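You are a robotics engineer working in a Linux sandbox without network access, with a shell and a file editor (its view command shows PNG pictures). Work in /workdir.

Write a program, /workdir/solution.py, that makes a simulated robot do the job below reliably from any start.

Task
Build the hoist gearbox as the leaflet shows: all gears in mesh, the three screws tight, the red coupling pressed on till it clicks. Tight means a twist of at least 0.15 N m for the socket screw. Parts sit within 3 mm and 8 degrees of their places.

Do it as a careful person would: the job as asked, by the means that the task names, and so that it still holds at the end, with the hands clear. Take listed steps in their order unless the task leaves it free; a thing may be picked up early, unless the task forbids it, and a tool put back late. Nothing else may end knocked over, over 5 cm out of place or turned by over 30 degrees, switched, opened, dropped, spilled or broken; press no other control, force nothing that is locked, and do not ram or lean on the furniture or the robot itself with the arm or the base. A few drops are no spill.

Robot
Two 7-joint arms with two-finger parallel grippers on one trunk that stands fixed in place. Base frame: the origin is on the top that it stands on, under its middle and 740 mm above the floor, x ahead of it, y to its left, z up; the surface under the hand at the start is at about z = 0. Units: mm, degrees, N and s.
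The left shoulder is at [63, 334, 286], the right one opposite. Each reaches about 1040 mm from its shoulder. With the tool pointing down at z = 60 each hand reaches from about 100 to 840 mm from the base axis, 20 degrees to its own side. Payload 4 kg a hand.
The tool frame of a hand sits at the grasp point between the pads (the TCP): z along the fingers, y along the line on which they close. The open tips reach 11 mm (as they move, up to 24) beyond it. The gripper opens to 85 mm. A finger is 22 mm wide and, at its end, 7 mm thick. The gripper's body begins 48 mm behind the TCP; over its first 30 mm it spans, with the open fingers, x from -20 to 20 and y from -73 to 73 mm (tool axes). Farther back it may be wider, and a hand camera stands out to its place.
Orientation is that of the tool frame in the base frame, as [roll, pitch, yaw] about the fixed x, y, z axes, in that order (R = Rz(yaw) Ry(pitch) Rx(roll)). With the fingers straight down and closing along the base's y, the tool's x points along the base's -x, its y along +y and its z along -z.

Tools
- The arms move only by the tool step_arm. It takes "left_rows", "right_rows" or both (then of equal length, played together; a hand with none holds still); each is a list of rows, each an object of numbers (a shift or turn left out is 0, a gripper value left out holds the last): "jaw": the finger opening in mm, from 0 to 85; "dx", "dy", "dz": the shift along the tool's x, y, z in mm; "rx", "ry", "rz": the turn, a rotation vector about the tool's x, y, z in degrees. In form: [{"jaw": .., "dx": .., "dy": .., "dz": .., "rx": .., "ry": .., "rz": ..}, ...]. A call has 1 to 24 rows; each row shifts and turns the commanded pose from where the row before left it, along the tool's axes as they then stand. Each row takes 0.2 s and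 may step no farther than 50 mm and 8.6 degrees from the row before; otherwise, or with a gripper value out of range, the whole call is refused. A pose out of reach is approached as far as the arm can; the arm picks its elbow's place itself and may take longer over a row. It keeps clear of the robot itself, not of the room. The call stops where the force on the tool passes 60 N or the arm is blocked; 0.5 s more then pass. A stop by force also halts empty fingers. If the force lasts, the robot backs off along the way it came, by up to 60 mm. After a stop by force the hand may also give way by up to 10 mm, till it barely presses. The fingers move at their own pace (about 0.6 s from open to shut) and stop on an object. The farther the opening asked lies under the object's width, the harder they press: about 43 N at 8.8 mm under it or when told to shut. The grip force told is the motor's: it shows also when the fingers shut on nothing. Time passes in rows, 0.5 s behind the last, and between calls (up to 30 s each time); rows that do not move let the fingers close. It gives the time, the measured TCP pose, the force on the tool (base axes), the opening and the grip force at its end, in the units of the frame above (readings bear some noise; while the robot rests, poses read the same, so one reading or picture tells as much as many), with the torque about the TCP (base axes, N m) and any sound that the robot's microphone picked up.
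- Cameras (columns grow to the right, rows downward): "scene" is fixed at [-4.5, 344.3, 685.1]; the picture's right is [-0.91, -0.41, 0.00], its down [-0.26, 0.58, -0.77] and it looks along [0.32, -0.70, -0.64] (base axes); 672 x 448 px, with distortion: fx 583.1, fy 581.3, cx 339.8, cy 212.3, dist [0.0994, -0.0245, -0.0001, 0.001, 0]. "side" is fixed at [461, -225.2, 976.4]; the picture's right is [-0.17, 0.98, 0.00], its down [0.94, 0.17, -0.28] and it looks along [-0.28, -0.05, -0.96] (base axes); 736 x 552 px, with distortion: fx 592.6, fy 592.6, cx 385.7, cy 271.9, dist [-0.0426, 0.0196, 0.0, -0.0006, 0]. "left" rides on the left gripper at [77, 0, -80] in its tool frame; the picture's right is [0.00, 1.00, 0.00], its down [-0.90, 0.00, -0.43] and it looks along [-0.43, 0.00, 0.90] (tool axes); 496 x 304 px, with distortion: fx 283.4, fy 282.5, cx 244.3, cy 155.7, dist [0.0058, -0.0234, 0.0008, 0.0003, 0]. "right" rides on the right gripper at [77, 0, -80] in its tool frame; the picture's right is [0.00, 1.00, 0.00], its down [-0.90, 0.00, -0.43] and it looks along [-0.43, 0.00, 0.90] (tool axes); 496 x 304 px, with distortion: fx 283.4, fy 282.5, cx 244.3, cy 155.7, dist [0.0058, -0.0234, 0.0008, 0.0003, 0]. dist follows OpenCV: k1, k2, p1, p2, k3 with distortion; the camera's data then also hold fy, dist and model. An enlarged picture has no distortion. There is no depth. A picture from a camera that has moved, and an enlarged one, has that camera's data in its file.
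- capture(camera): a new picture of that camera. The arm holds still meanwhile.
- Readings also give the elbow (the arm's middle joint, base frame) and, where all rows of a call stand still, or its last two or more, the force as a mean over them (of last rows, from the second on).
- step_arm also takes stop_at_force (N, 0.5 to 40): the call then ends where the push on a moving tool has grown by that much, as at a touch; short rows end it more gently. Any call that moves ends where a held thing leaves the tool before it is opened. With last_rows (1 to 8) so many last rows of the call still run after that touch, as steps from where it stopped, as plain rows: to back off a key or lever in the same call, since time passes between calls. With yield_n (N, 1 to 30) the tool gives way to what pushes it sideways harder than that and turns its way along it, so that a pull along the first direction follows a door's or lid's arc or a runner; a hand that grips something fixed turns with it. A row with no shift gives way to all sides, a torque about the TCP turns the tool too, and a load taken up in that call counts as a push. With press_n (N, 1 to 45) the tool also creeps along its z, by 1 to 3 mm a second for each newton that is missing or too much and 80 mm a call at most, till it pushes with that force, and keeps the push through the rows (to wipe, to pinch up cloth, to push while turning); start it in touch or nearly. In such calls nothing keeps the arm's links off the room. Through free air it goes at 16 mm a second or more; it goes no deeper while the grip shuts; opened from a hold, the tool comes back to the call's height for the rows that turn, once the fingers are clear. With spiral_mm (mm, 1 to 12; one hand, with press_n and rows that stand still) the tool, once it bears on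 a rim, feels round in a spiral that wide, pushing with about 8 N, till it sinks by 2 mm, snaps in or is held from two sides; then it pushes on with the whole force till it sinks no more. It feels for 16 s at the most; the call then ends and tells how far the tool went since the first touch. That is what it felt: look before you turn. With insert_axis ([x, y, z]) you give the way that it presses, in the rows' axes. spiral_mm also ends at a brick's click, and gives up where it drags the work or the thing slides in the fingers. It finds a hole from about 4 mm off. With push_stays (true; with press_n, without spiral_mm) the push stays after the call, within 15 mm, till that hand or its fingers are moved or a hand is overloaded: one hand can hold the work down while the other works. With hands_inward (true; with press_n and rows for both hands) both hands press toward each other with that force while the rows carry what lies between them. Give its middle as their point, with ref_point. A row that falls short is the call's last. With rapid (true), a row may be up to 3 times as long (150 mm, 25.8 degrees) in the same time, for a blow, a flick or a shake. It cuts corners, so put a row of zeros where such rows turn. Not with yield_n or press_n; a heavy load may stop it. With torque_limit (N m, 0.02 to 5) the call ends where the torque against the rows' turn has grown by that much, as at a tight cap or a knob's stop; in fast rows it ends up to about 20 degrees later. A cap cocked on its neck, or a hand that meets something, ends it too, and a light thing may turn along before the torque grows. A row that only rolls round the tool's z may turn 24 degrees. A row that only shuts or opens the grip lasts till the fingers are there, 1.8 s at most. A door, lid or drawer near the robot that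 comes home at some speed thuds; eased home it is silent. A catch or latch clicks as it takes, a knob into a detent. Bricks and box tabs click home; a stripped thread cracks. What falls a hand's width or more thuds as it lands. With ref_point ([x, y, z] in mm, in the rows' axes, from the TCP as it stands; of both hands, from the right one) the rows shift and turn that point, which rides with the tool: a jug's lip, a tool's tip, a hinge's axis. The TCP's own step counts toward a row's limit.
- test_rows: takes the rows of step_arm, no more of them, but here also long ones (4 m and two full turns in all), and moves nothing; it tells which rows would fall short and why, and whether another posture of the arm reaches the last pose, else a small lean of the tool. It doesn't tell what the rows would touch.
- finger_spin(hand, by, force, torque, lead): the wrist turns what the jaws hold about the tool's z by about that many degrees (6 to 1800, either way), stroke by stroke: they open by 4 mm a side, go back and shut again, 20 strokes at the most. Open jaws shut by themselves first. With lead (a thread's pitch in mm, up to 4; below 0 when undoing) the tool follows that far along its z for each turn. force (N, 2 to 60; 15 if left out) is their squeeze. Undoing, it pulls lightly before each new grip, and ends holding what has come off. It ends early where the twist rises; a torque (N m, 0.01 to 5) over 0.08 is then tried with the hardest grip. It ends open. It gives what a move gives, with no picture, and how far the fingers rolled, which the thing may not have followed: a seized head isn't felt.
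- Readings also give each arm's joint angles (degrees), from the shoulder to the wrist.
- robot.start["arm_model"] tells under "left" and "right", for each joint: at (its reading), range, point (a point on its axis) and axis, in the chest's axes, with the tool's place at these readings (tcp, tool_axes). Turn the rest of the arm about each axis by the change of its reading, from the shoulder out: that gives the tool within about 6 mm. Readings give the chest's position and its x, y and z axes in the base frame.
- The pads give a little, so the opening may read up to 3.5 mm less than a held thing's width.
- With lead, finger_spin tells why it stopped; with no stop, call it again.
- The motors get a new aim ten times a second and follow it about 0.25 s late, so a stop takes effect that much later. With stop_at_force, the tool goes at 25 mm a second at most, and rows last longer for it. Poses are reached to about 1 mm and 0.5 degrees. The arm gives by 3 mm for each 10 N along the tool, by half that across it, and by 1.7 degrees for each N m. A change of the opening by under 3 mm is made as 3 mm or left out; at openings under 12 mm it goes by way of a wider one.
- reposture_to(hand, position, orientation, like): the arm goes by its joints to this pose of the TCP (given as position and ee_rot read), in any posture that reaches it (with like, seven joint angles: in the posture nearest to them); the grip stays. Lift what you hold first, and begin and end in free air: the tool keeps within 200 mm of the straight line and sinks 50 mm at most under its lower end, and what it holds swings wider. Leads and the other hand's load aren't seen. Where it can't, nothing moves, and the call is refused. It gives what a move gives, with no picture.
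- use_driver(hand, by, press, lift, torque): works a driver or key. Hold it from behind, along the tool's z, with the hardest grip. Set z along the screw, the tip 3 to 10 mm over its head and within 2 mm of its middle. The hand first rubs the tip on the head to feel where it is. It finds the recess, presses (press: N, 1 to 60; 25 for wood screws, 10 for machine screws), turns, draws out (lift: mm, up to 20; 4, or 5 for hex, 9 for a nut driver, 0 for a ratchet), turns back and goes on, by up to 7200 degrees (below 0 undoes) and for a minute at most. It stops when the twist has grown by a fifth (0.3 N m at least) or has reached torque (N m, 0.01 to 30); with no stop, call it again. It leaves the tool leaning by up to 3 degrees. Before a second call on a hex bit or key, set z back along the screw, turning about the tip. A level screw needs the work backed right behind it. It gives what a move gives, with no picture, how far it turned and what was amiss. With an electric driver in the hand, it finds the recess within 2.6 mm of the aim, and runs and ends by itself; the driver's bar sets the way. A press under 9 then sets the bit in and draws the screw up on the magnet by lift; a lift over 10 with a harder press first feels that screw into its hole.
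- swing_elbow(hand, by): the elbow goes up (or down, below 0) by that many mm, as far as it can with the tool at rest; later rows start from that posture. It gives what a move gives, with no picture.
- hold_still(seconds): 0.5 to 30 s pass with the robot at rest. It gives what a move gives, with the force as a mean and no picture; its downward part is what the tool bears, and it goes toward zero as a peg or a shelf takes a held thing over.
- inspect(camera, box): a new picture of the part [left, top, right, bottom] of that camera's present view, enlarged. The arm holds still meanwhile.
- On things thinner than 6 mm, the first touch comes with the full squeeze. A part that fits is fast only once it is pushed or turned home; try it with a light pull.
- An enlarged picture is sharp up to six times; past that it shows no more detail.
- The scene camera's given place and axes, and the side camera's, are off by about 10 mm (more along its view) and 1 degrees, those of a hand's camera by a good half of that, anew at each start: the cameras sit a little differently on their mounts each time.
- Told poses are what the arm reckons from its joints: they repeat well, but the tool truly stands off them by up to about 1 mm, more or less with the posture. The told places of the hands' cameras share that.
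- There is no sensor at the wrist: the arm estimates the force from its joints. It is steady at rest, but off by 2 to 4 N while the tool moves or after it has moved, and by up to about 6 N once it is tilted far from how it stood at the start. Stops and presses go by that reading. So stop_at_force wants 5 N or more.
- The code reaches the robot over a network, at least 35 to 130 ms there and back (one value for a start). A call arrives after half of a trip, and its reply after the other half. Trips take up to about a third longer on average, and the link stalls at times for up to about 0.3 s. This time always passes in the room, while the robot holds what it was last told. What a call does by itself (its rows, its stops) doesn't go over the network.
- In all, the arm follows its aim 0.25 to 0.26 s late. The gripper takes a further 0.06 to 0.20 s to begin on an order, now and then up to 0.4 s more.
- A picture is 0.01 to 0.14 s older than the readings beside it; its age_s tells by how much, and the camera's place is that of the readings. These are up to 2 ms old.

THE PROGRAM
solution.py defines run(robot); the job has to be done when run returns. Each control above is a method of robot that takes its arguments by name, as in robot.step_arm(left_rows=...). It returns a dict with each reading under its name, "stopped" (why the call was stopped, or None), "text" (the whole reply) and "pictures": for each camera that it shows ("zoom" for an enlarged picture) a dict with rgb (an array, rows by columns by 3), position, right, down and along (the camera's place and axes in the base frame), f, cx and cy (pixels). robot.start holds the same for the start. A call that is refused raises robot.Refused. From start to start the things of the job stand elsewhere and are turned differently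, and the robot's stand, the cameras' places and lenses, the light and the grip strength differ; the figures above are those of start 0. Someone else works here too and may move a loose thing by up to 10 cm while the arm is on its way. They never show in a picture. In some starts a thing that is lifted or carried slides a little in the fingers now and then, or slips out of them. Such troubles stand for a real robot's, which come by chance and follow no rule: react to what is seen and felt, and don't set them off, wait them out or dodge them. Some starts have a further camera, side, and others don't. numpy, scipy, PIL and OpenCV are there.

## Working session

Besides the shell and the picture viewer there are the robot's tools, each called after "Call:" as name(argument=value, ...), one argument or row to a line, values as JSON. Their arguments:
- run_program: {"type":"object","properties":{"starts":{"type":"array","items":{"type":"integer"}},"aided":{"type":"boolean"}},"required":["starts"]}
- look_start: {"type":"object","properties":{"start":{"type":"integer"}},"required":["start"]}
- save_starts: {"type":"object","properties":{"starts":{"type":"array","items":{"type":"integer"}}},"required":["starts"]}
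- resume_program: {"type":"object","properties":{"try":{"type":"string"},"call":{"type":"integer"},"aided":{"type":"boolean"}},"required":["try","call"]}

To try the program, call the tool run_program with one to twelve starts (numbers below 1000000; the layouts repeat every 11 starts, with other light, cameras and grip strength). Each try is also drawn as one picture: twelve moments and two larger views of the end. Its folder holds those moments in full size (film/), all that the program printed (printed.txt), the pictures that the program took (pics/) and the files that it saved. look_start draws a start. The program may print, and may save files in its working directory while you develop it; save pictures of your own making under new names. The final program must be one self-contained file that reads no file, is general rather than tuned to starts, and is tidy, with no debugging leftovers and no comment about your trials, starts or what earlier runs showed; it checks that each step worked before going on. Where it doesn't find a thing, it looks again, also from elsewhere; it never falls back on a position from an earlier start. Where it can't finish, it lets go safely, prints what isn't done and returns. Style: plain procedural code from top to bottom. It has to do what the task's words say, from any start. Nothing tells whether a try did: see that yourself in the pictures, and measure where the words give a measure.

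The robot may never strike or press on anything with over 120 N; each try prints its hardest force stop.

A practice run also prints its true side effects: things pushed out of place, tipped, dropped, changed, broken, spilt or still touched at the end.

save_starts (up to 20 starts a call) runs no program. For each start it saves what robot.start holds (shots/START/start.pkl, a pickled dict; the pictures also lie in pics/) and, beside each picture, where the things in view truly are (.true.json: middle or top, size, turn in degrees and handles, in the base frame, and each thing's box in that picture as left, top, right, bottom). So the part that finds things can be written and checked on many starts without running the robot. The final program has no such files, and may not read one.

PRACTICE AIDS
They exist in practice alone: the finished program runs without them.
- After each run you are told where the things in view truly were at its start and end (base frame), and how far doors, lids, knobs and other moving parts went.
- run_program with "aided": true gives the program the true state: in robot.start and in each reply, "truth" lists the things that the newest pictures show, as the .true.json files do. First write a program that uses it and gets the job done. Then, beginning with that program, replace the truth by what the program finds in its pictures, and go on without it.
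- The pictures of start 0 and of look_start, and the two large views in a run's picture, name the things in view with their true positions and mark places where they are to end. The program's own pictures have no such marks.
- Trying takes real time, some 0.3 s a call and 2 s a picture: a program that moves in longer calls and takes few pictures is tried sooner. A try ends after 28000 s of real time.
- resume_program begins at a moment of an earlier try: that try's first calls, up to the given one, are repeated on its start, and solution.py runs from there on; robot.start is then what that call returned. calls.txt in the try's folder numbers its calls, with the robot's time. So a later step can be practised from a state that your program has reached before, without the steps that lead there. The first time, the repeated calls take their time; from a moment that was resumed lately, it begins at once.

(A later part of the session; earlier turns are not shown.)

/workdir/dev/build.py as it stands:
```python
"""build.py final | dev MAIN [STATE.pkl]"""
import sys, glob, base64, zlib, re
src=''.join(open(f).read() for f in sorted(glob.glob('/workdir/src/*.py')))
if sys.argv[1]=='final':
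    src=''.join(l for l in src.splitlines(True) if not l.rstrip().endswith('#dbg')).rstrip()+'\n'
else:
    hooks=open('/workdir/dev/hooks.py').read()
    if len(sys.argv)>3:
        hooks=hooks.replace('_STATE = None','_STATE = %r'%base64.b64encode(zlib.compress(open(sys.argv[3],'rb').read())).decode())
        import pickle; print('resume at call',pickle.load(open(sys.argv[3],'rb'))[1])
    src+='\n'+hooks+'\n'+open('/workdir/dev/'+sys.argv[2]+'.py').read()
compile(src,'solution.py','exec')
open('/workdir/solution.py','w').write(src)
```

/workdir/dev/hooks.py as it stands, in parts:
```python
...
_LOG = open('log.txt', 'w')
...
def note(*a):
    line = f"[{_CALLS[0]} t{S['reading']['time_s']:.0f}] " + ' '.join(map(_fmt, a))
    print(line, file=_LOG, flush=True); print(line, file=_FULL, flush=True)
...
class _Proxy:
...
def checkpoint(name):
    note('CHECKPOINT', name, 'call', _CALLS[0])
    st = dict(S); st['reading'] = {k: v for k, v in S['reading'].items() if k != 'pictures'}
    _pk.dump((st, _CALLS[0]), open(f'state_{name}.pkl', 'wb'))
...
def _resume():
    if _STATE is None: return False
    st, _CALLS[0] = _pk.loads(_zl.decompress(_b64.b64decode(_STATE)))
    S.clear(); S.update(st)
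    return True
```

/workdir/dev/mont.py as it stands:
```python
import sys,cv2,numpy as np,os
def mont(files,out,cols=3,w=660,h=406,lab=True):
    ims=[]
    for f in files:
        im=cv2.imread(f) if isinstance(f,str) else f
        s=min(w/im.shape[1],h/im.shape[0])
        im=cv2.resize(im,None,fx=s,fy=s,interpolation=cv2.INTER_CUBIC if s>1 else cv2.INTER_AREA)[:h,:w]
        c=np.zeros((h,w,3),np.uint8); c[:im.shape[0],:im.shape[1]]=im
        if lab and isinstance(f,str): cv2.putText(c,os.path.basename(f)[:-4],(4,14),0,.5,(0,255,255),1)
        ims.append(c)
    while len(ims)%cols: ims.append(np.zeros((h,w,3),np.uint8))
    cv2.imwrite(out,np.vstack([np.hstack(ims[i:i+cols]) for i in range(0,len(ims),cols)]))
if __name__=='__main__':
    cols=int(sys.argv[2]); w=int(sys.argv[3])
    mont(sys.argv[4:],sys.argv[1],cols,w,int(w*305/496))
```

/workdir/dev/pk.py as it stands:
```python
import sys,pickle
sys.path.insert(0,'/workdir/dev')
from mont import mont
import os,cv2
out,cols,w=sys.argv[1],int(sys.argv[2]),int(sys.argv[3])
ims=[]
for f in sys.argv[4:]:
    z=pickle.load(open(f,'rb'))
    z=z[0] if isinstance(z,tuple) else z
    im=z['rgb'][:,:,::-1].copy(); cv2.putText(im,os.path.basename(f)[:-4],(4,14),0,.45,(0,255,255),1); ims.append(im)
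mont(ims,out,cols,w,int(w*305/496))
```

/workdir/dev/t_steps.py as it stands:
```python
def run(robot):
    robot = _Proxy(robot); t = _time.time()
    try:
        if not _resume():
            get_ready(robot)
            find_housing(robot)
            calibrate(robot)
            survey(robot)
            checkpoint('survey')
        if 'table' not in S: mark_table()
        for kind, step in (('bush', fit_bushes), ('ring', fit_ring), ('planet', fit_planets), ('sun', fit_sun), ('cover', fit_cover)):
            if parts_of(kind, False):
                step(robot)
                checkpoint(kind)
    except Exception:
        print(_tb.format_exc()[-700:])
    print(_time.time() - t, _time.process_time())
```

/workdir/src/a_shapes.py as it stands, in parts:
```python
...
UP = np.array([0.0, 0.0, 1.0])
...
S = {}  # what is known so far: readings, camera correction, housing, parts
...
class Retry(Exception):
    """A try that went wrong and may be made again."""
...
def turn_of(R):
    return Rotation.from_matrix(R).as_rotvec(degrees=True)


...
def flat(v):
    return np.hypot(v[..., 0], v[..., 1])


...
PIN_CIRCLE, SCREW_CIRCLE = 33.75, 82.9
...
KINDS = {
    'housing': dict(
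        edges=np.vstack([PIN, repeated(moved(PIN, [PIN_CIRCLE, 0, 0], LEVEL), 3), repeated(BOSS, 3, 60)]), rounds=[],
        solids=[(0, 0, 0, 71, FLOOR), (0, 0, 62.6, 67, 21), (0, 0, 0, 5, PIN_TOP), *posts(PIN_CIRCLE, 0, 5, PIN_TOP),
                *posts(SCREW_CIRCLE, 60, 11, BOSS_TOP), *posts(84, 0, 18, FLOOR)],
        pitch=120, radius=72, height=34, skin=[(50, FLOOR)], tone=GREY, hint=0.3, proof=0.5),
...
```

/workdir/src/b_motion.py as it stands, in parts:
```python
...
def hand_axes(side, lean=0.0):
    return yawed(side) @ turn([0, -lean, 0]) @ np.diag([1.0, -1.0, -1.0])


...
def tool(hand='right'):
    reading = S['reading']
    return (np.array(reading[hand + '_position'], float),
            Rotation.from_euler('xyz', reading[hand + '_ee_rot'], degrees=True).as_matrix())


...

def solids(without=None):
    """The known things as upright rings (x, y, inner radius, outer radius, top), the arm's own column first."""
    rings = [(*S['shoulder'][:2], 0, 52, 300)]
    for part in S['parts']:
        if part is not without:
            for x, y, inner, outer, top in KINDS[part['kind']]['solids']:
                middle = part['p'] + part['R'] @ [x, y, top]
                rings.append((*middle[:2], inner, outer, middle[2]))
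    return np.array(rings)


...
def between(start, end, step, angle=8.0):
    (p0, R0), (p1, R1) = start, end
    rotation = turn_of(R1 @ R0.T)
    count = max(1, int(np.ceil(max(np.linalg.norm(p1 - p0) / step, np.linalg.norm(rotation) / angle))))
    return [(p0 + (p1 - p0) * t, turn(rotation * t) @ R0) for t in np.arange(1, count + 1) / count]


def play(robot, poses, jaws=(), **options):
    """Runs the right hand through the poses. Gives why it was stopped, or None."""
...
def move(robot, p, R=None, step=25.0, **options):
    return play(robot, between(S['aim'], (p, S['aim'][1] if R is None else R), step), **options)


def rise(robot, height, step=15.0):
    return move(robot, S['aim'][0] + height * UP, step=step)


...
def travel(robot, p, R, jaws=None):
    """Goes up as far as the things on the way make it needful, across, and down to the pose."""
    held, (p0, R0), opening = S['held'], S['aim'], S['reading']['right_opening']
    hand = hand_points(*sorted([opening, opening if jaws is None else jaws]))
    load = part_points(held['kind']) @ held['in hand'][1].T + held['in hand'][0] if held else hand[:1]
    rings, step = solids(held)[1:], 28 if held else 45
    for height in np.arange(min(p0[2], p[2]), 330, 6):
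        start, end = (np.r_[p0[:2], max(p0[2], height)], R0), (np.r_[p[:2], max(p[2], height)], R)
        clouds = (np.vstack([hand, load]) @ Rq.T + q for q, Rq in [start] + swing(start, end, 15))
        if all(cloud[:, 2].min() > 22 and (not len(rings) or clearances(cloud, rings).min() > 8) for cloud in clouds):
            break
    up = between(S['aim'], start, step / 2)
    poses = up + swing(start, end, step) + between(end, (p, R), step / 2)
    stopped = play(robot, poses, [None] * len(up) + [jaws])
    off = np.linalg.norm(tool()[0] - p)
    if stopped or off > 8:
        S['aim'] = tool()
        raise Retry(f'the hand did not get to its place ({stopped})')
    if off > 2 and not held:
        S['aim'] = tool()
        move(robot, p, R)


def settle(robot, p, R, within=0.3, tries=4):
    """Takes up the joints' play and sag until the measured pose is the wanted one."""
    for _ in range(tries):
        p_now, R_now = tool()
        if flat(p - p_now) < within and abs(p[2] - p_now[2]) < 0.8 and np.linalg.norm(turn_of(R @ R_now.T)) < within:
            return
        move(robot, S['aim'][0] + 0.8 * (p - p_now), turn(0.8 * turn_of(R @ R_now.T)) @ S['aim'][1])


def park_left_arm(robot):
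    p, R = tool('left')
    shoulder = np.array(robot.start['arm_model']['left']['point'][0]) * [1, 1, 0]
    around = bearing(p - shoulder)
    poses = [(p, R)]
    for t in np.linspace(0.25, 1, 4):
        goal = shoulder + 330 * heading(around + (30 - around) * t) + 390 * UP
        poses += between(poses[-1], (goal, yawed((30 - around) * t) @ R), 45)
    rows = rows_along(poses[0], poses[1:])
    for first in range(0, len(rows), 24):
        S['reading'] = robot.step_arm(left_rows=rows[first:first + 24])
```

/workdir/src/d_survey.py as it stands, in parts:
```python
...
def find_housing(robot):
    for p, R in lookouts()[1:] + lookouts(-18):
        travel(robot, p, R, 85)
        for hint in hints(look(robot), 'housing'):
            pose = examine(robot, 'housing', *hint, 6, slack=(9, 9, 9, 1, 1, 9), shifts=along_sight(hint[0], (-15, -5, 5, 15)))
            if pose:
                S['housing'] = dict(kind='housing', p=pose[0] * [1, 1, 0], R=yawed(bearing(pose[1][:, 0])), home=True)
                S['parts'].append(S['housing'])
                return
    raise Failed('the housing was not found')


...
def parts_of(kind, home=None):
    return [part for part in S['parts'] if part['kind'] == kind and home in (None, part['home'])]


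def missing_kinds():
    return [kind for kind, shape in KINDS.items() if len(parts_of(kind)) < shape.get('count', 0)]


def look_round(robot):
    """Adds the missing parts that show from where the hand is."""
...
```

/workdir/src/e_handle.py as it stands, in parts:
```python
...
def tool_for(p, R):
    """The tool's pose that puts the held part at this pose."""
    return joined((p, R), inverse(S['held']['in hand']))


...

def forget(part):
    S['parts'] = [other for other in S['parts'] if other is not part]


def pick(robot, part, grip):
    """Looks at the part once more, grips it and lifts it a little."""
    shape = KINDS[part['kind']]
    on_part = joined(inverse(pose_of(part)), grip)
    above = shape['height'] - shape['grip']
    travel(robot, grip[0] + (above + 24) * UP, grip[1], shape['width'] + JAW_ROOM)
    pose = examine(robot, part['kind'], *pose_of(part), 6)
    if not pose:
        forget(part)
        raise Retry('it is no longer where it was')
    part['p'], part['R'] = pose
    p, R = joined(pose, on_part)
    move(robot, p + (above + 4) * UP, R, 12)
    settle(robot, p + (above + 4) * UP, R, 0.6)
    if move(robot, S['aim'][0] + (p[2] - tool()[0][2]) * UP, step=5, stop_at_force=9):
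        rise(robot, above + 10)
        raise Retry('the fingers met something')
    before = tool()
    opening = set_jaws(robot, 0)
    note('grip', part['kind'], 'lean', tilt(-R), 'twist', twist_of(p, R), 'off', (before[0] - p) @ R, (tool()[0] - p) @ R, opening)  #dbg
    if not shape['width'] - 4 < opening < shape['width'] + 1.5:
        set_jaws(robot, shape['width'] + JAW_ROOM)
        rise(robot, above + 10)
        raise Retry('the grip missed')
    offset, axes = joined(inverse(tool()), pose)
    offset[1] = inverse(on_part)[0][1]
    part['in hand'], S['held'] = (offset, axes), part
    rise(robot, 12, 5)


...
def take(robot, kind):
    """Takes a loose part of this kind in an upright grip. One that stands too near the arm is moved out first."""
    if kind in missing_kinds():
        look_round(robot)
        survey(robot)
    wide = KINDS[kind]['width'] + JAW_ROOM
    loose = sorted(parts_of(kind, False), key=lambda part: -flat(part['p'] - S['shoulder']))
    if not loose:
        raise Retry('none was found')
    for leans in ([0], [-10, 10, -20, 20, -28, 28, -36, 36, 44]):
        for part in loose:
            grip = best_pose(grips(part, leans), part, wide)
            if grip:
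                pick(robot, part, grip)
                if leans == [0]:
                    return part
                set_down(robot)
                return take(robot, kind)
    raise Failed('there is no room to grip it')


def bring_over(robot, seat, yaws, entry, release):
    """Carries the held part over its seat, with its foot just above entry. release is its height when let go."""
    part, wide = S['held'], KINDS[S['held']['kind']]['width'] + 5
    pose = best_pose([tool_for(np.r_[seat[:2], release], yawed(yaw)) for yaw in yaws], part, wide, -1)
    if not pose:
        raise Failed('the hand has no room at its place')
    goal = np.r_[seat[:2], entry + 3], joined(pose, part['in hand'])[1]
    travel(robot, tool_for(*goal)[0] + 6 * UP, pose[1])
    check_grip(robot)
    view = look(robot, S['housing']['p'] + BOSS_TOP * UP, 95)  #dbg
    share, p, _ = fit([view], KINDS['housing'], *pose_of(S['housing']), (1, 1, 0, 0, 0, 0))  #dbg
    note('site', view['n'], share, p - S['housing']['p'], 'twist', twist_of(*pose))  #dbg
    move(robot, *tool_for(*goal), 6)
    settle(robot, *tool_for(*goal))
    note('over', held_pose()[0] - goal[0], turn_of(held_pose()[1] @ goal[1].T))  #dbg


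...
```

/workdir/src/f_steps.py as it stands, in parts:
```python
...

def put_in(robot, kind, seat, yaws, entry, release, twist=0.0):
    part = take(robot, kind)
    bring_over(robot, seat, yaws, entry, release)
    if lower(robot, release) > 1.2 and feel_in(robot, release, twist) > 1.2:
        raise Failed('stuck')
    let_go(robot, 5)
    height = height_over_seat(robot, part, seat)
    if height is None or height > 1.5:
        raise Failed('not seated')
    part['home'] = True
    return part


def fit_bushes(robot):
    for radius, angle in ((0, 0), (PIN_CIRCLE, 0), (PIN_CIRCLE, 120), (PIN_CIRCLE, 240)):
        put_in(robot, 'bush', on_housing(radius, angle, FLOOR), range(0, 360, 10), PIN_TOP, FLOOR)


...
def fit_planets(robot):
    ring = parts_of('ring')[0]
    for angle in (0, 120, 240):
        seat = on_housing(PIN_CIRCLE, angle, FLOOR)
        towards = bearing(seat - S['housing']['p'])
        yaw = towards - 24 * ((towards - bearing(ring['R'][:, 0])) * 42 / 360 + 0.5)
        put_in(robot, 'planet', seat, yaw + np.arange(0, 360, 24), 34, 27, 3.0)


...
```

View /workdir/v/m.png

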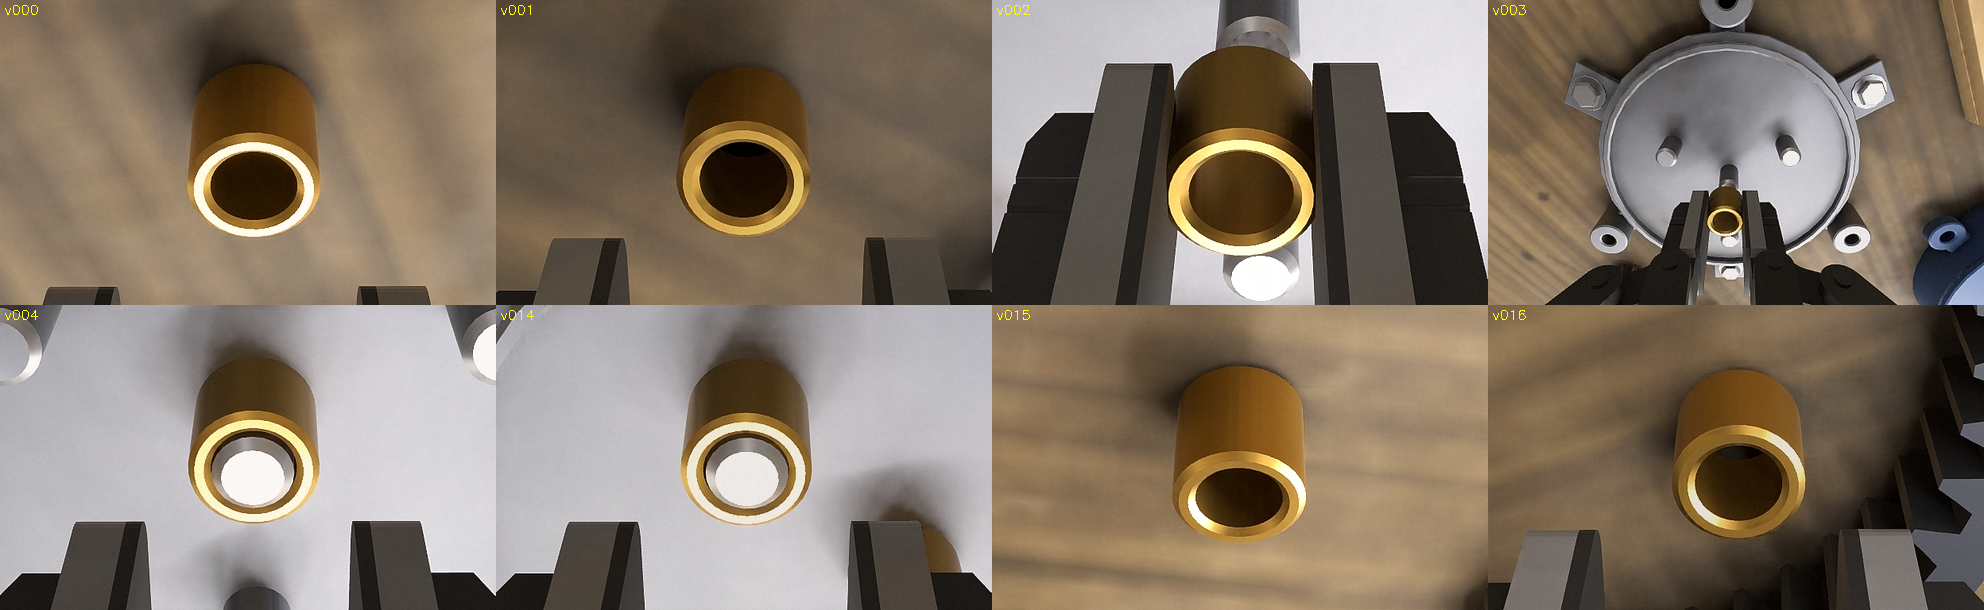

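View /workdir/runs/011_start0/film.png

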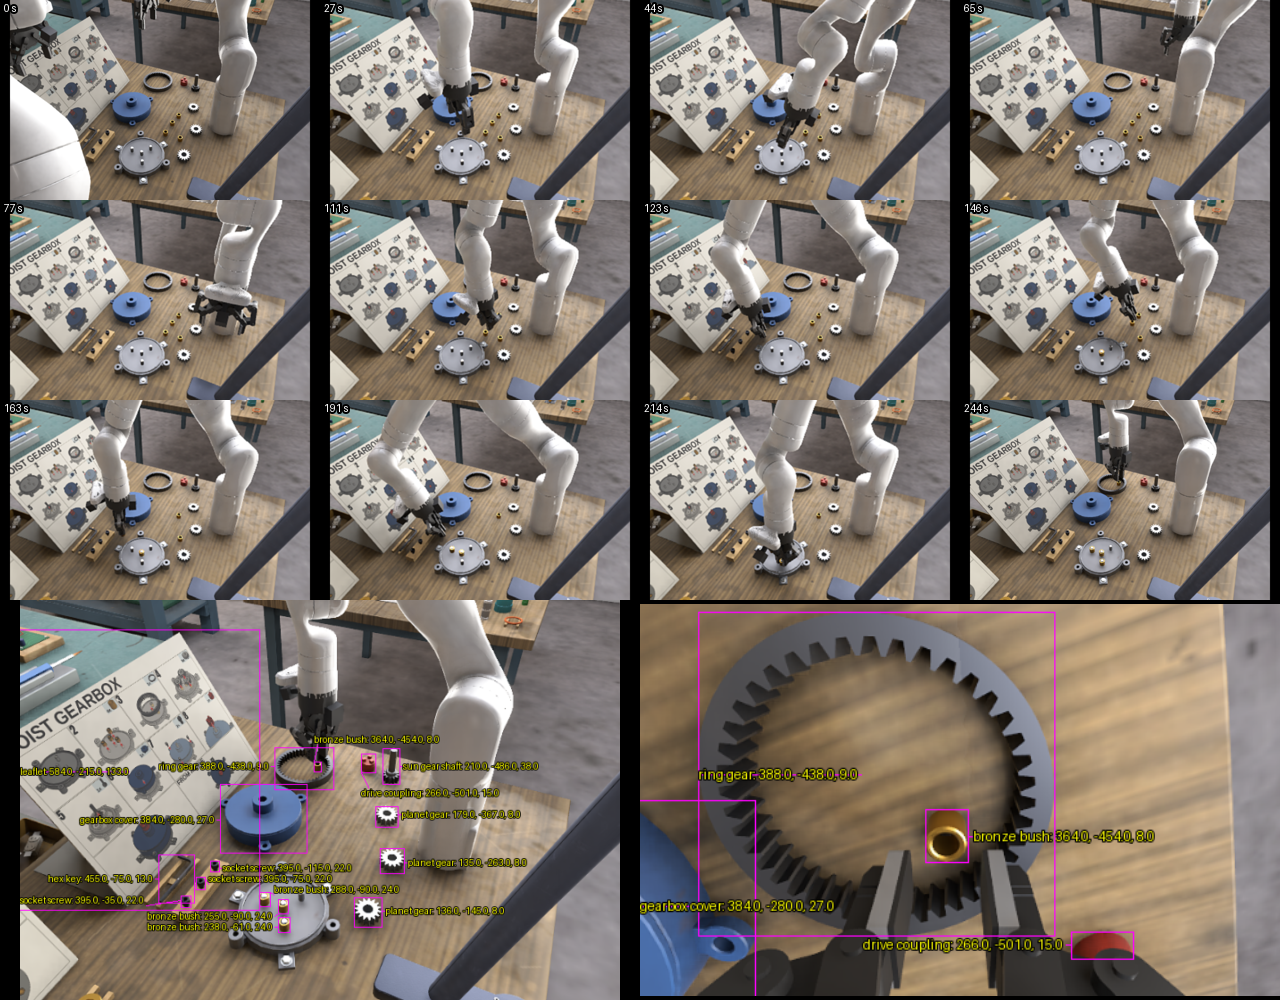

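```bash
cd /workdir && grep -E "#(7[1-9]|10[3-8]|13[5-9]|14[0-2]) " runs/011_start0/full.txt | cut -c1-140; sed -n '73,79p' runs/011_start0/calls.txt | cut -c1-200
```

```text
   #71 [252.6, -91.4, 69.2] [-179.6, 0.0, 59.7] F[-1.2, 0.7, -0.9] T[0.05, -0.12, 0.15] o15.9 g42.9 j[55, 25, 6, 131, -8, 24, 17]  
   #74 [253.3, -90.9, 63.9] [-179.6, 0.0, 59.6] F[-0.3, 1.3, -0.4] T[-0.05, 0.07, 0.11] o15.9 g42.9 j[55, 26, 6, 131, -8, 23, 17]  
   #75 [254.1, -90.8, 63.6] [-180.0, 0.3, 59.7] F[0.5, 1.6, -0.7] T[-0.13, 0.14, 0.08] o15.9 g43.0 j[56, 26, 7, 131, -8, 23, 17]  
   #76 [253.9, -90.6, 64.7] [-180.0, 0.2, 59.6] F[0.6, 2.4, -1.0] T[-0.28, 0.12, 0.02] o15.9 g42.9 j[56, 26, 7, 131, -8, 24, 17]  
   #77 [254.0, -90.7, 64.6] [-179.6, -0.1, 60.1] F[0.6, 2.8, -1.0] T[-0.29, 0.11, 0.05] o15.9 g42.7 j[55, 26, 6, 131, -8, 23, 18]  
   #78 [255.1, -90.0, 64.4] [-179.6, 0.0, 60.1] F[-0.4, 2.6, -1.3] T[-0.18, -0.02, 0.05] o15.9 g42.4 j[55, 26, 6, 131, -8, 23, 18]  
   #79 [254.5, -90.9, 44.5] [-179.6, 0.0, 60.1] F[-1.3, 1.5, 1.7] T[-0.18, -0.05, -0.05] o15.9 g42.8 j[54, 30, 5, 132, -8, 19, 19] {'stop_at
   #103 [287.3, -91.6, 68.7] [-179.9, -0.1, 40.0] F[-1.2, 0.4, 0.4] T[-0.05, -0.03, -0.12] o15.9 g43.3 j[56, 27, 12, 127, -13, 26, 7]  
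   #106 [287.7, -91.4, 62.2] [-179.9, -0.1, 40.0] F[-0.9, 2.0, 0.3] T[-0.25, -0.01, 0.02] o15.9 g43.2 j[55, 28, 12, 128, -13, 25, 7]  
   #107 [288.2, -90.2, 64.6] [-179.9, -0.1, 40.0] F[-0.5, 1.8, 0.2] T[-0.24, 0.11, -0.02] o15.9 g42.9 j[55, 28, 12, 127, -13, 26, 7]  
   #108 [288.1, -89.9, 44.6] [-179.9, -0.1, 40.0] F[-0.5, 1.6, 2.1] T[-0.35, -0.12, 0.02] o15.9 g42.6 j[55, 31, 11, 128, -16, 22, 10] {'stop
   #135 [237.1, -60.0, 69.7] [179.9, 0.4, 80.3] F[0.1, -1.3, -0.4] T[0.13, 0.09, 0.06] o15.1 g42.9 j[60, 26, 4, 128, -3, 26, 27]  
   #138 [237.6, -60.3, 64.4] [179.9, 0.4, 80.2] F[-0.4, -0.1, -0.5] T[0.03, 0.02, -0.01] o15.1 g43.2 j[60, 27, 4, 128, -3, 25, 27]  
   #139 [237.0, -61.7, 64.4] [179.9, 0.4, 80.2] F[-0.9, 0.1, -1.0] T[0.02, -0.09, 0.02] o15.1 g43.1 j[59, 27, 4, 128, -3, 25, 27]  
   #140 [237.4, -60.8, 64.7] [-179.9, 1.1, 80.2] F[-2.4, 0.2, -0.3] T[-0.01, -0.21, 0.01] o15.1 g42.7 j[60, 28, 4, 127, -3, 26, 27]  
   #141 [237.6, -61.1, 65.2] [179.9, 0.4, 80.2] F[-2.6, 1.0, 0.5] T[-0.07, -0.16, 0.01] o15.1 g42.5 j[59, 27, 4, 128, -3, 25, 27]  
   #142 [237.8, -61.5, 44.6] [179.9, 0.4, 80.2] F[-1.0, 1.1, 3.3] T[-0.16, 0.1, 0.11] o15.1 g42.8 j[59, 30, 3, 129, -4, 21, 27] {'stop_at_fo
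73 133.9 s inspect
74 134.9 s step_arm
75 135.8 s step_arm
76 136.6 s step_arm
77 137.4 s step_arm
78 138.2 s step_arm
79 141.0 s step_arm
```

```bash
cd /workdir && python3 - <<'E'
s=open('src/b_motion.py').read()
i=s.index('def settle'); j=s.index('def park_left_arm')
s=s[:i]+'''def settle(robot, p, R, within=0.3, tries=5):
    """Gets the measured pose onto the wanted one. Coming down anew each time keeps the joints' play on one side."""
    for _ in range(tries):
        p_aim, R_aim = S['aim'][0] + p - tool()[0], R @ tool()[1].T @ S['aim'][1]
        play(robot, between(S['aim'], (p_aim + 8 * UP, R_aim), 12) + [(p_aim + z * UP, R_aim) for z in (8, 4, 0)])
        if flat(p - tool()[0]) < within and np.linalg.norm(turn_of(R @ tool()[1].T)) < within + 0.1:
            return


'''+s[j:]
s=s.replace('''def solids(without=None):
    """The known things as upright rings (x, y, inner radius, outer radius, top), the arm's own column first."""''','''def solids(without=None, doubt=0.0):
    """The known things as upright rings (x, y, inner radius, outer radius, top), the arm's own column first.
    Loose parts are widened by the doubt, since someone may have moved them."""''')
s=s.replace("""                rings.append((*middle[:2], inner, outer, middle[2]))
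""","""                extra = 0 if part['home'] else doubt
                rings.append((*middle[:2], inner - extra, outer + extra, middle[2]))
""")
s=s.replace("solids(held)[1:]","solids(held, 100)[1:]")
open('src/b_motion.py','w').write(s)

s=open('src/e_handle.py').read()
s=s.replace("""    move(robot, p + (above + 4) * UP, R, 12)
    settle(robot, p + (above + 4) * UP, R, 0.6)
""","""    settle(robot, p + (above + 4) * UP, R, 0.7)
""")
s=s.replace("""    move(robot, *tool_for(*goal), 6)
""","")
s=s.replace("""def forget(part):
    S['parts'] = [other for other in S['parts'] if other is not part]
""","""def forget(*parts):
    S['parts'] = [part for part in S['parts'] if not any(part is other for other in parts)]


def forget_loose_parts():
    forget(*(part for part in S['parts'] if not part['home'] and part is not S['held']))
""")
s=s.replace("""        rise(robot, above + 10)
        raise Retry('the fingers met something')""","""        rise(robot, above + 10)
        forget_loose_parts()
        raise Retry('the fingers met something')""")
s=s.replace("""        rise(robot, above + 10)
        raise Retry('the grip missed')""","""        rise(robot, above + 10)
        forget(part)
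        raise Retry('the grip missed')""")
s=s.replace("""    if kind in missing_kinds():
        look_round(robot)""","""    if missing_kinds():
        look_round(robot)""")
open('src/e_handle.py','w').write(s)
s=open('src/d_survey.py').read()
s=s.replace("""        travel(robot, p, R, 85)
        look_round(robot)""","""        travel(robot, p, R, None if S['held'] else 85)
        look_round(robot)""")
open('src/d_survey.py','w').write(s)
s=open('src/f_steps.py').read()
s=s.replace("""def put_in(robot, kind, seat, yaws, entry, release, twist=0.0):
    part = take(robot, kind)
""","""def put_in(robot, kind, seat, yaws, entry, release, twist=0.0):
    for _ in range(4):
        try:
            part = take(robot, kind)
            break
        except Retry as why:
            note('RETRY', why)  #dbg
""")
s=s.replace("""    for radius, angle in ((0, 0), (PIN_CIRCLE, 0), (PIN_CIRCLE, 120), (PIN_CIRCLE, 240)):""","""    for radius, angle in ((0, 0), (PIN_CIRCLE, 0), (PIN_CIRCLE, 120), (PIN_CIRCLE, 240))[len(parts_of('bush', True)):]:""")
s=s.replace("""    for angle in (0, 120, 240):
        seat""","""    for angle in (0, 120, 240)[len(parts_of('planet', True)):]:
        seat""")
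s=s.replace("""    part['home'] = True
    return part
""","""    part['home'] = True
    checkpoint(kind + str(len(parts_of(kind, True))))  #dbg
    return part
""")
open('src/f_steps.py','w').write(s)
s=open('dev/t_steps.py').read()
s=s.replace("                checkpoint(kind)\n","").replace("if parts_of(kind, False):","if len(parts_of(kind, True)) < KINDS[kind]['count']:").replace("[-700:]","[-300:]")
open('dev/t_steps.py','w').write(s)
E
python3 dev/build.py dev t_steps runs/010_start0/state_survey.pkl
```

```text
resume at call 51
```

Call:
resume_program(
  try="runs/010_start0",
  call=51,
)

```text
start 0: the program ran to its end; ended at 335 s after 159 calls; force stops 0; side effects: none; picture: runs/012_start0/film.png
truly, at the start (base frame, mm): bronze bush middle [171.0, -205.0, 8.0], turned -59.0 degrees; bronze bush middle [225.0, -207.0, 8.0], turned -126.0 degrees; bronze bush middle [214.0, -304.0, 8.0], turned -116.0 degrees; bronze bush middle [222.0, -260.0, 8.0], turned -102.0 degrees; planet gear middle [136.0, -145.0, 8.0], turned -75.0 degrees; planet gear middle [135.0, -263.0, 8.0], turned -94.0 degrees; planet gear middle [179.0, -367.0, 8.0], turned -65.0 degrees; sun gear shaft middle [210.0, -486.0, 38.0], turned -81.0 degrees; ring gear middle [371.0, -463.0, 9.0], turned -82.0 degrees; gearbox cover middle [384.0, -280.0, 27.0], turned -30.0 degrees; socket screw middle [395.0, -35.0, 22.0], turned -90.0 degrees; socket screw middle [395.0, -75.0, 22.0], turned -90.0 degrees; socket screw middle [395.0, -115.0, 22.0], turned -90.0 degrees; drive coupling middle [266.0, -501.0, 15.0], turned -87.0 degrees; leaflet middle [584.0, -215.0, 133.0], turned -90.0 degrees; hex key middle [455.0, -75.0, 13.0], turned -90.0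 degrees
truly, at the end (base frame, mm): bronze bush middle [238.0, -60.0, 24.0], turned -30.0 degrees; bronze bush middle [255.0, -90.0, 24.0], turned -136.0 degrees; bronze bush middle [238.0, -119.0, 24.0], turned -86.0 degrees; bronze bush middle [289.0, -90.0, 24.0], turned -80.0 degrees; planet gear middle [289.0, -90.0, 30.0], turned -101.0 degrees; planet gear middle [135.0, -263.0, 8.0], turned -94.0 degrees; planet gear middle [179.0, -367.0, 8.0], turned -65.0 degrees; sun gear shaft middle [210.0, -486.0, 38.0], turned -81.0 degrees; ring gear middle [256.0, -90.0, 25.0], turned -2.0 degrees; gearbox cover middle [384.0, -280.0, 27.0], turned -30.0 degrees; socket screw middle [395.0, -35.0, 22.0], turned -90.0 degrees; socket screw middle [395.0, -75.0, 22.0], turned -90.0 degrees; socket screw middle [395.0, -115.0, 22.0], turned -90.0 degrees; drive coupling middle [266.0, -501.0, 15.0], turned -87.0 degrees; hex key middle [455.0, -75.0, 13.0], turned -90.0 degrees; thrust washer middle [420.0, 145.0, 12.0], turned -90.0 degrees
File "solution.py", line 952, in fit_planets
    put_in(robot, 'planet', seat, yaw + np.arange(0, 360, 24), 34, 27, 3.0)
    ~~~~~~^^^^^^^^^^^^^^^^^^^^^^^^^^^^^^^^^^^^^^^^^^^^^^^^^^^^^^^^^^^^^^^^^
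  File "solution.py", line 931, in put_in
    raise Failed('not seated')
<run_path>.Failed: not seated

209.47831344604492 4.309085077
```

```bash
cd /workdir && grep -v "examine\|CHECK" runs/012_start0/log.txt | tail -32; n=$(ls runs/012_start0/v*.pkl | wc -l); python3 dev/pk.py v/m.png 4 496 $(ls runs/012_start0/v*.pkl | tail -8); tail -9 runs/012_start0/full.txt | cut -c1-200
```

```text
[104 t182] lower False [287.91 -90.62  16.26] [-1.2, 1.4, 4.0]
[107 t185] seated bush 9 0.94 [ 0.01 -0.    0.06] [ 0.12  0.06 20.02]
[112 t191] grip bush lean 20.00 twist 2.84 off [-0.08 -0.39  0.48] [-0.24 -0.41  0.43] 15.10
[116 t198] lower False [ 359.47 -146.56    0.36] [-1.0, 1.2, 7.5]
[123 t208] grip bush lean 0.00 twist -1.23 off [ 0.63  0.89 -0.04] [0.3  0.47 0.16] 15.10
[126 t212] in hand bush 12 0.99 [ 1.18 -0.25  0.  ] [0.04 0.25 0.  ]
[127 t212] site 13 0.66 [0.13 0.17 0.  ] twist 23.79
[131 t218] over [-0.03 -0.07 -0.28] [0.19 0.21 0.09]
[132 t221] lower False [237.54 -60.86  16.62] [-1.1, 0.3, 4.1]
[135 t223] seated bush 14 0.94 [0.63 0.06 0.01] [-0.05 -0.18 30.09]
[140 t231] grip bush lean 20.00 twist -0.05 off [ 0.22 -0.35 -1.11] [ 0.32 -0.33 -1.14] 15.90
[144 t240] lower True [ 362.68 -454.35    0.45] [-1.1, 1.9, 1.7]
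[152 t250] grip bush lean 0.00 twist 2.57 off [ 0.33 -0.6   0.  ] [ 0.33 -0.6  -0.2 ] 15.70
[155 t256] in hand bush 17 0.96 [ 0.41  0.12 -0.01] [-0.    0.09 -0.  ]
[156 t256] site 18 0.76 [0.03 0.03 0.  ] twist 0.07
[158 t259] over [ 0.27 -0.02 -0.14] [-0.29 -0.02  0.02]
[159 t262] lower False [ 237.52 -119.42   16.66] [-0.9, 0.1, 2.9]
[162 t265] seated bush 19 0.93 [-0.25 -0.15 -0.  ] [ 0.11  0.02 30.02]
[168 t274] grip ring lean 0.00 twist 0.35 off [ 0.58 -0.1   0.33] [ 0.68 -0.12  0.13] 11.90
[172 t282] in hand ring 21 0.95 [-0.06 -0.29  0.23] [0.29 0.11 0.04]
[173 t282] site 22 0.62 [0.26 0.02 0.  ] twist 6.12
[175 t285] over [-0.32  0.09  0.3 ] [ 0.13  0.04 -0.04]
[176 t286] lower False [254.97 -90.32  15.6 ] [-1.3, 2.2, -2.0]
[179 t289] seated ring 23 0.85 [0.16 0.86 0.31] [ 0.4  -0.09 79.66]
[185 t297] grip planet lean 10.00 twist -4.68 off [-0.17 -0.41 -0.68] [-0.15 -0.54  0.44] 41.60
[190 t307] lower False [ 319.99 -399.8    -0.25] [-2.1, 0.8, 5.9]
[197 t317] grip planet lean 0.00 twist 0.60 off [ 0.03 -0.2  -0.33] [ 0.13 -0.22 -0.33] 41.60
[200 t323] in hand planet 26 0.97 [ 0.18 -0.25 -0.05] [ 0.07 -0.   -0.13]
[201 t323] site 27 0.62 [0.07 0.13 0.  ] twist -9.51
[206 t331] over [0.23 0.49 0.36] [0.16 0.25 0.05]
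[207 t333] lower False [288.62 -90.03  26.26] [0.2, -0.2, 0.0]
[210 t335] seated planet 28 0.95 [ 0.12 -0.4   6.03] [ -0.25   0.2  -29.35]
   #204 [289.0, -90.0, 67.6] [-179.6, -0.1, 36.8] F[-1.0, 2.0, -1.2] T[-0.48, -0.09, -0.03] o41.6 g42.8 j[59, 28, 17, 127, -18, 27, 10]  
   #205 [287.3, -90.9, 66.7] [180.0, 0.1, 36.7] F[0.1, -1.3, -0.5] T[0.09, 0.08, -0.12] o41.6 g42.6 j[61, 28, 19, 127, -19, 28, 10]  
   #206 [288.6, -90.1, 67.5] [-179.6, 0.0, 36.8] F[0.1, 0.8, -0.4] T[-0.12, 0.19, -0.07] o41.6 g42.1 j[60, 28, 18, 127, -20, 28, 11]  
[206 t331] over [0.23 0.49 0.36] [0.16 0.25 0.05]
   #207 [288.9, -90.4, 56.4] [-179.6, 0.0, 36.8] F[0.2, -0.2, 0.0] T[-0.08, -0.01, 0.07] o41.6 g43.0 j[59, 30, 17, 128, -21, 25, 12] {'stop_at_force': 8} 
[207 t333] lower False [288.62 -90.03  26.26] [0.2, -0.2, 0.0]
   #208 [288.9, -90.4, 56.4] [-179.6, 0.0, 36.8] F[0.3, -0.3, 1.0] T[-0.06, 0.0, 0.09] o46.7 g0.2 j[59, 30, 17, 128, -21, 25, 12]  
   #209 [289.2, -90.4, 88.9] [-179.6, -0.1, 36.8] F[0.0, 0.7, -0.3] T[-0.28, 0.15, -0.05] o46.7 g0.1 j[61, 25, 20, 126, -17, 32, 8]  
[210 t335] seated planet 28 0.95 [ 0.12 -0.4   6.03] [ -0.25   0.2  -29.35]
```

View /workdir/v/m.png

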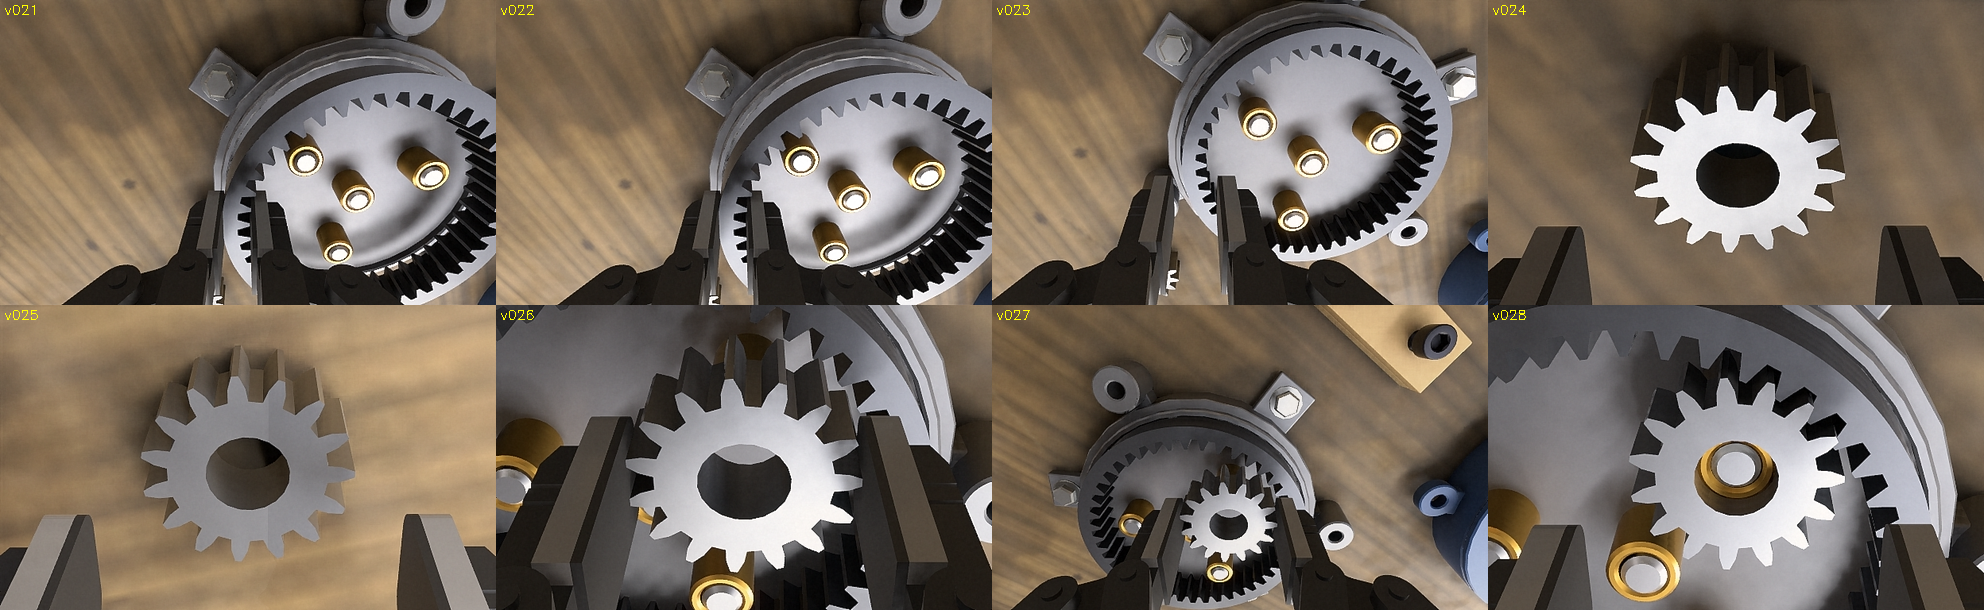

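```bash
cd /workdir && cat > dev/t_play.py <<'E'
def run(robot):
    robot = _Proxy(robot); _resume()
    p, R = np.array([288.5, -90, 90.]), hand_axes(36)
    travel(robot, p, R)
    def rep(tag):
        print(tag, tool()[0] - S['aim'][0], turn_of(tool()[1] @ S['aim'][1].T), S['reading']['right_joint angles'], file=_LOG, flush=True)
    for zs, n in (((8, 8, 4, 0), 4), ((8, 8, 6, 4, 3, 2, 1, 0), 3), ((20, 20, 15, 10, 6, 3, 1, 0), 3), ((-8, -8, -4, 0), 2)):
        for _ in range(n):
            play(robot, [(p + z * UP, R) for z in zs]); rep(len(zs))
    play(robot, [(p + z * UP, R) for z in (8, 8, 4, 0)]); rep('x')
    for i in range(1, 6):
        move(robot, p - i * UP); rep('down')
    for d in ([.4, 0, 0], [-.4, 0, 0], [0, .4, 0], [0, -.4, 0]):
        for i in range(4):
            move(robot, S['aim'][0] + d); rep(d)
    _LOG.close()
E
python3 dev/build.py dev t_play runs/012_start0/state_ring1.pkl
```

```text
resume at call 179
```

Call:
resume_program(
  try="runs/012_start0",
  call=179,
)

```text
start 0: the program ran to its end; ended at 332 s after 35 calls; force stops 0; side effects: none; picture: runs/013_start0/film.png
truly, at the start (base frame, mm): bronze bush middle [171.0, -205.0, 8.0], turned -59.0 degrees; bronze bush middle [225.0, -207.0, 8.0], turned -126.0 degrees; bronze bush middle [214.0, -304.0, 8.0], turned -116.0 degrees; bronze bush middle [222.0, -260.0, 8.0], turned -102.0 degrees; planet gear middle [136.0, -145.0, 8.0], turned -75.0 degrees; planet gear middle [135.0, -263.0, 8.0], turned -94.0 degrees; planet gear middle [179.0, -367.0, 8.0], turned -65.0 degrees; sun gear shaft middle [210.0, -486.0, 38.0], turned -81.0 degrees; ring gear middle [371.0, -463.0, 9.0], turned -82.0 degrees; gearbox cover middle [384.0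, -280.0, 27.0], turned -30.0 degrees; socket screw middle [395.0, -35.0, 22.0], turned -90.0 degrees; socket screw middle [395.0, -75.0, 22.0], turned -90.0 degrees; socket screw middle [395.0, -115.0, 22.0], turned -90.0 degrees; drive coupling middle [266.0, -501.0, 15.0], turned -87.0 degrees; leaflet middle [584.0, -215.0, 133.0], turned -90.0 degrees; hex key middle [455.0, -75.0, 13.0], turned -90.0 degrees
truly, at the end (base frame, mm): bronze bush middle [238.0, -60.0, 24.0], turned -30.0 degrees; bronze bush middle [255.0, -90.0, 24.0], turned -136.0 degrees; bronze bush middle [238.0, -119.0, 24.0], turned -86.0 degrees; bronze bush middle [289.0, -90.0, 24.0], turned -80.0 degrees; planet gear middle [136.0, -145.0, 8.0], turned -75.0 degrees; planet gear middle [135.0, -263.0, 8.0], turned -94.0 degrees; planet gear middle [179.0, -367.0, 8.0], turned -65.0 degrees; sun gear shaft middle [210.0, -486.0, 38.0], turned -81.0 degrees; ring gear middle [256.0, -90.0, 25.0], turned -2.0 degrees; gearbox cover middle [384.0, -280.0, 27.0], turned -30.0 degrees; socket screw middle [395.0, -35.0, 22.0], turned -90.0 degrees; socket screw middle [395.0, -75.0, 22.0], turned -90.0 degrees; socket screw middle [395.0, -115.0, 22.0], turned -90.0 degrees; drive coupling middle [266.0, -501.0, 15.0], turned -87.0 degrees; hex key middle [455.0, -75.0, 13.0], turned -90.0 degrees; thrust washer middle [420.0, 145.0, 12.0], turned -90.0 degrees
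```

```bash
cd /workdir && cat runs/013_start0/log.txt
```

```text
4 [-0.2 -0.7  0.6] [ 0.28 -0.04  0.1 ] [58.6, 24.0, 16.4, 126.1, -13.3, 31.2, 4.0]
4 [-0.4 -0.8  0.6] [ 0.28 -0.04  0.1 ] [58.6, 24.0, 16.3, 126.2, -13.2, 31.1, 3.9]
4 [ 0.  -0.4  0.5] [ 0.28 -0.04  0.1 ] [58.5, 24.1, 16.2, 126.1, -13.1, 31.1, 3.8]
4 [-0.4 -0.7  0.6] [ 0.28 -0.04  0.1 ] [58.4, 24.0, 16.1, 126.1, -13.0, 31.1, 3.7]
8 [-0.2 -0.4  0.7] [ 0.28 -0.04  0.1 ] [58.3, 24.0, 16.0, 126.1, -12.9, 31.1, 3.6]
8 [-0.1 -0.4  0.7] [ 0.28 -0.04  0.1 ] [58.2, 24.0, 15.9, 126.1, -12.9, 31.1, 3.5]
8 [-0.2 -0.5  0.7] [ 0.28 -0.04  0.1 ] [58.1, 24.0, 15.8, 126.1, -12.8, 31.1, 3.4]
8 [-0.1 -0.4  0.5] [ 0.28 -0.04  0.1 ] [57.9, 24.0, 15.5, 126.1, -12.6, 31.1, 3.2]
8 [-0.2 -0.9  0.3] [ 0.28 -0.04  0.1 ] [59.0, 24.1, 17.0, 126.2, -13.7, 31.1, 4.5]
8 [ 0.2 -1.2  0.4] [ 0.28 -0.04  0.1 ] [58.7, 24.1, 16.7, 126.2, -13.5, 31.1, 4.3]
4 [ 0.2 -1.   0.8] [ 0.34 -0.12  0.2 ] [58.7, 24.0, 16.6, 126.2, -13.4, 31.1, 4.2]
4 [ 0.2 -0.9  0.1] [ 0.28 -0.04  0.1 ] [58.6, 24.1, 16.4, 126.2, -13.4, 31.0, 4.1]
x [ 0.3 -0.9  0.5] [ 0.28 -0.04  0.1 ] [58.5, 24.0, 16.4, 126.1, -13.2, 31.2, 4.0]
down [ 0.1 -0.8  0.4] [ 0.28 -0.04  0.1 ] [58.4, 24.2, 16.3, 126.2, -13.3, 30.9, 4.1]
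down [ 0.  -0.9  0.5] [ 0.28 -0.04  0.1 ] [58.4, 24.3, 16.2, 126.3, -13.4, 30.7, 4.1]
down [ 0.2 -0.9  0.2] [ 0.28 -0.04  0.1 ] [58.3, 24.5, 16.1, 126.3, -13.5, 30.5, 4.2]
down [-0.1 -1.1  0.1] [ 0.28 -0.04  0.1 ] [58.2, 24.6, 16.0, 126.4, -13.6, 30.2, 4.3]
down [-0.1 -1.1  0.2] [ 0.28 -0.04  0.1 ] [58.1, 24.8, 15.9, 126.5, -13.7, 30.0, 4.4]
[0.4, 0, 0] [-0.4 -1.   0.3] [ 0.28 -0.04  0.1 ] [58.1, 24.8, 15.9, 126.5, -13.7, 30.0, 4.4]
[0.4, 0, 0] [ 0.3 -0.6  0.3] [ 0.28 -0.04  0.1 ] [58.0, 24.9, 15.9, 126.3, -13.7, 30.1, 4.5]
[0.4, 0, 0] [-0.2 -0.7  0.3] [ 0.28 -0.04  0.1 ] [58.0, 24.9, 15.9, 126.3, -13.7, 30.1, 4.5]
[0.4, 0, 0] [-0.6 -0.6  0.3] [ 0.28 -0.04  0.1 ] [58.0, 24.9, 15.9, 126.3, -13.7, 30.1, 4.5]
[-0.4, 0, 0] [-0.2 -0.6  0.3] [ 0.28 -0.04  0.1 ] [58.0, 24.9, 15.9, 126.3, -13.7, 30.1, 4.5]
[-0.4, 0, 0] [ 0.2 -0.6  0.3] [ 0.28 -0.04  0.1 ] [58.0, 24.9, 15.9, 126.3, -13.7, 30.1, 4.5]
[-0.4, 0, 0] [-0.5 -0.9  0.3] [ 0.28 -0.04  0.1 ] [58.1, 24.8, 15.9, 126.5, -13.7, 30.0, 4.4]
[-0.4, 0, 0] [ 0.  -0.8  0.4] [ 0.28 -0.04  0.1 ] [58.1, 24.8, 15.9, 126.5, -13.7, 30.0, 4.4]
[0, 0.4, 0] [ 0.  -1.3  0.4] [ 0.28 -0.04  0.1 ] [58.1, 24.8, 15.9, 126.5, -13.7, 30.0, 4.4]
[0, 0.4, 0] [-0.3 -1.   0.2] [ 0.28 -0.04  0.1 ] [58.3, 24.8, 15.9, 126.4, -13.7, 30.1, 4.2]
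[0, 0.4, 0] [-0.3 -1.5  0.2] [ 0.28 -0.04  0.1 ] [58.3, 24.8, 15.9, 126.4, -13.7, 30.1, 4.2]
[0, 0.4, 0] [ 0.2 -0.4  0.1] [ 0.28 -0.04  0.1 ] [58.3, 24.9, 15.9, 126.2, -13.7, 30.2, 4.1]
[0, -0.4, 0] [ 0.2 -0.4  0.3] [ 0.28 -0.04  0.1 ] [58.3, 24.9, 15.9, 126.3, -13.7, 30.1, 4.2]
[0, -0.4, 0] [ 0.1 -0.   0.2] [ 0.28 -0.04  0.1 ] [58.3, 24.9, 15.9, 126.3, -13.7, 30.1, 4.2]
[0, -0.4, 0] [-0.4 -0.8  0.3] [ 0.28 -0.04  0.1 ] [58.2, 24.8, 15.9, 126.5, -13.7, 30.0, 4.3]
[0, -0.4, 0] [-0.3 -0.3  0.3] [ 0.28 -0.04  0.1 ] [58.2, 24.8, 15.9, 126.5, -13.7, 30.0, 4.3]
```

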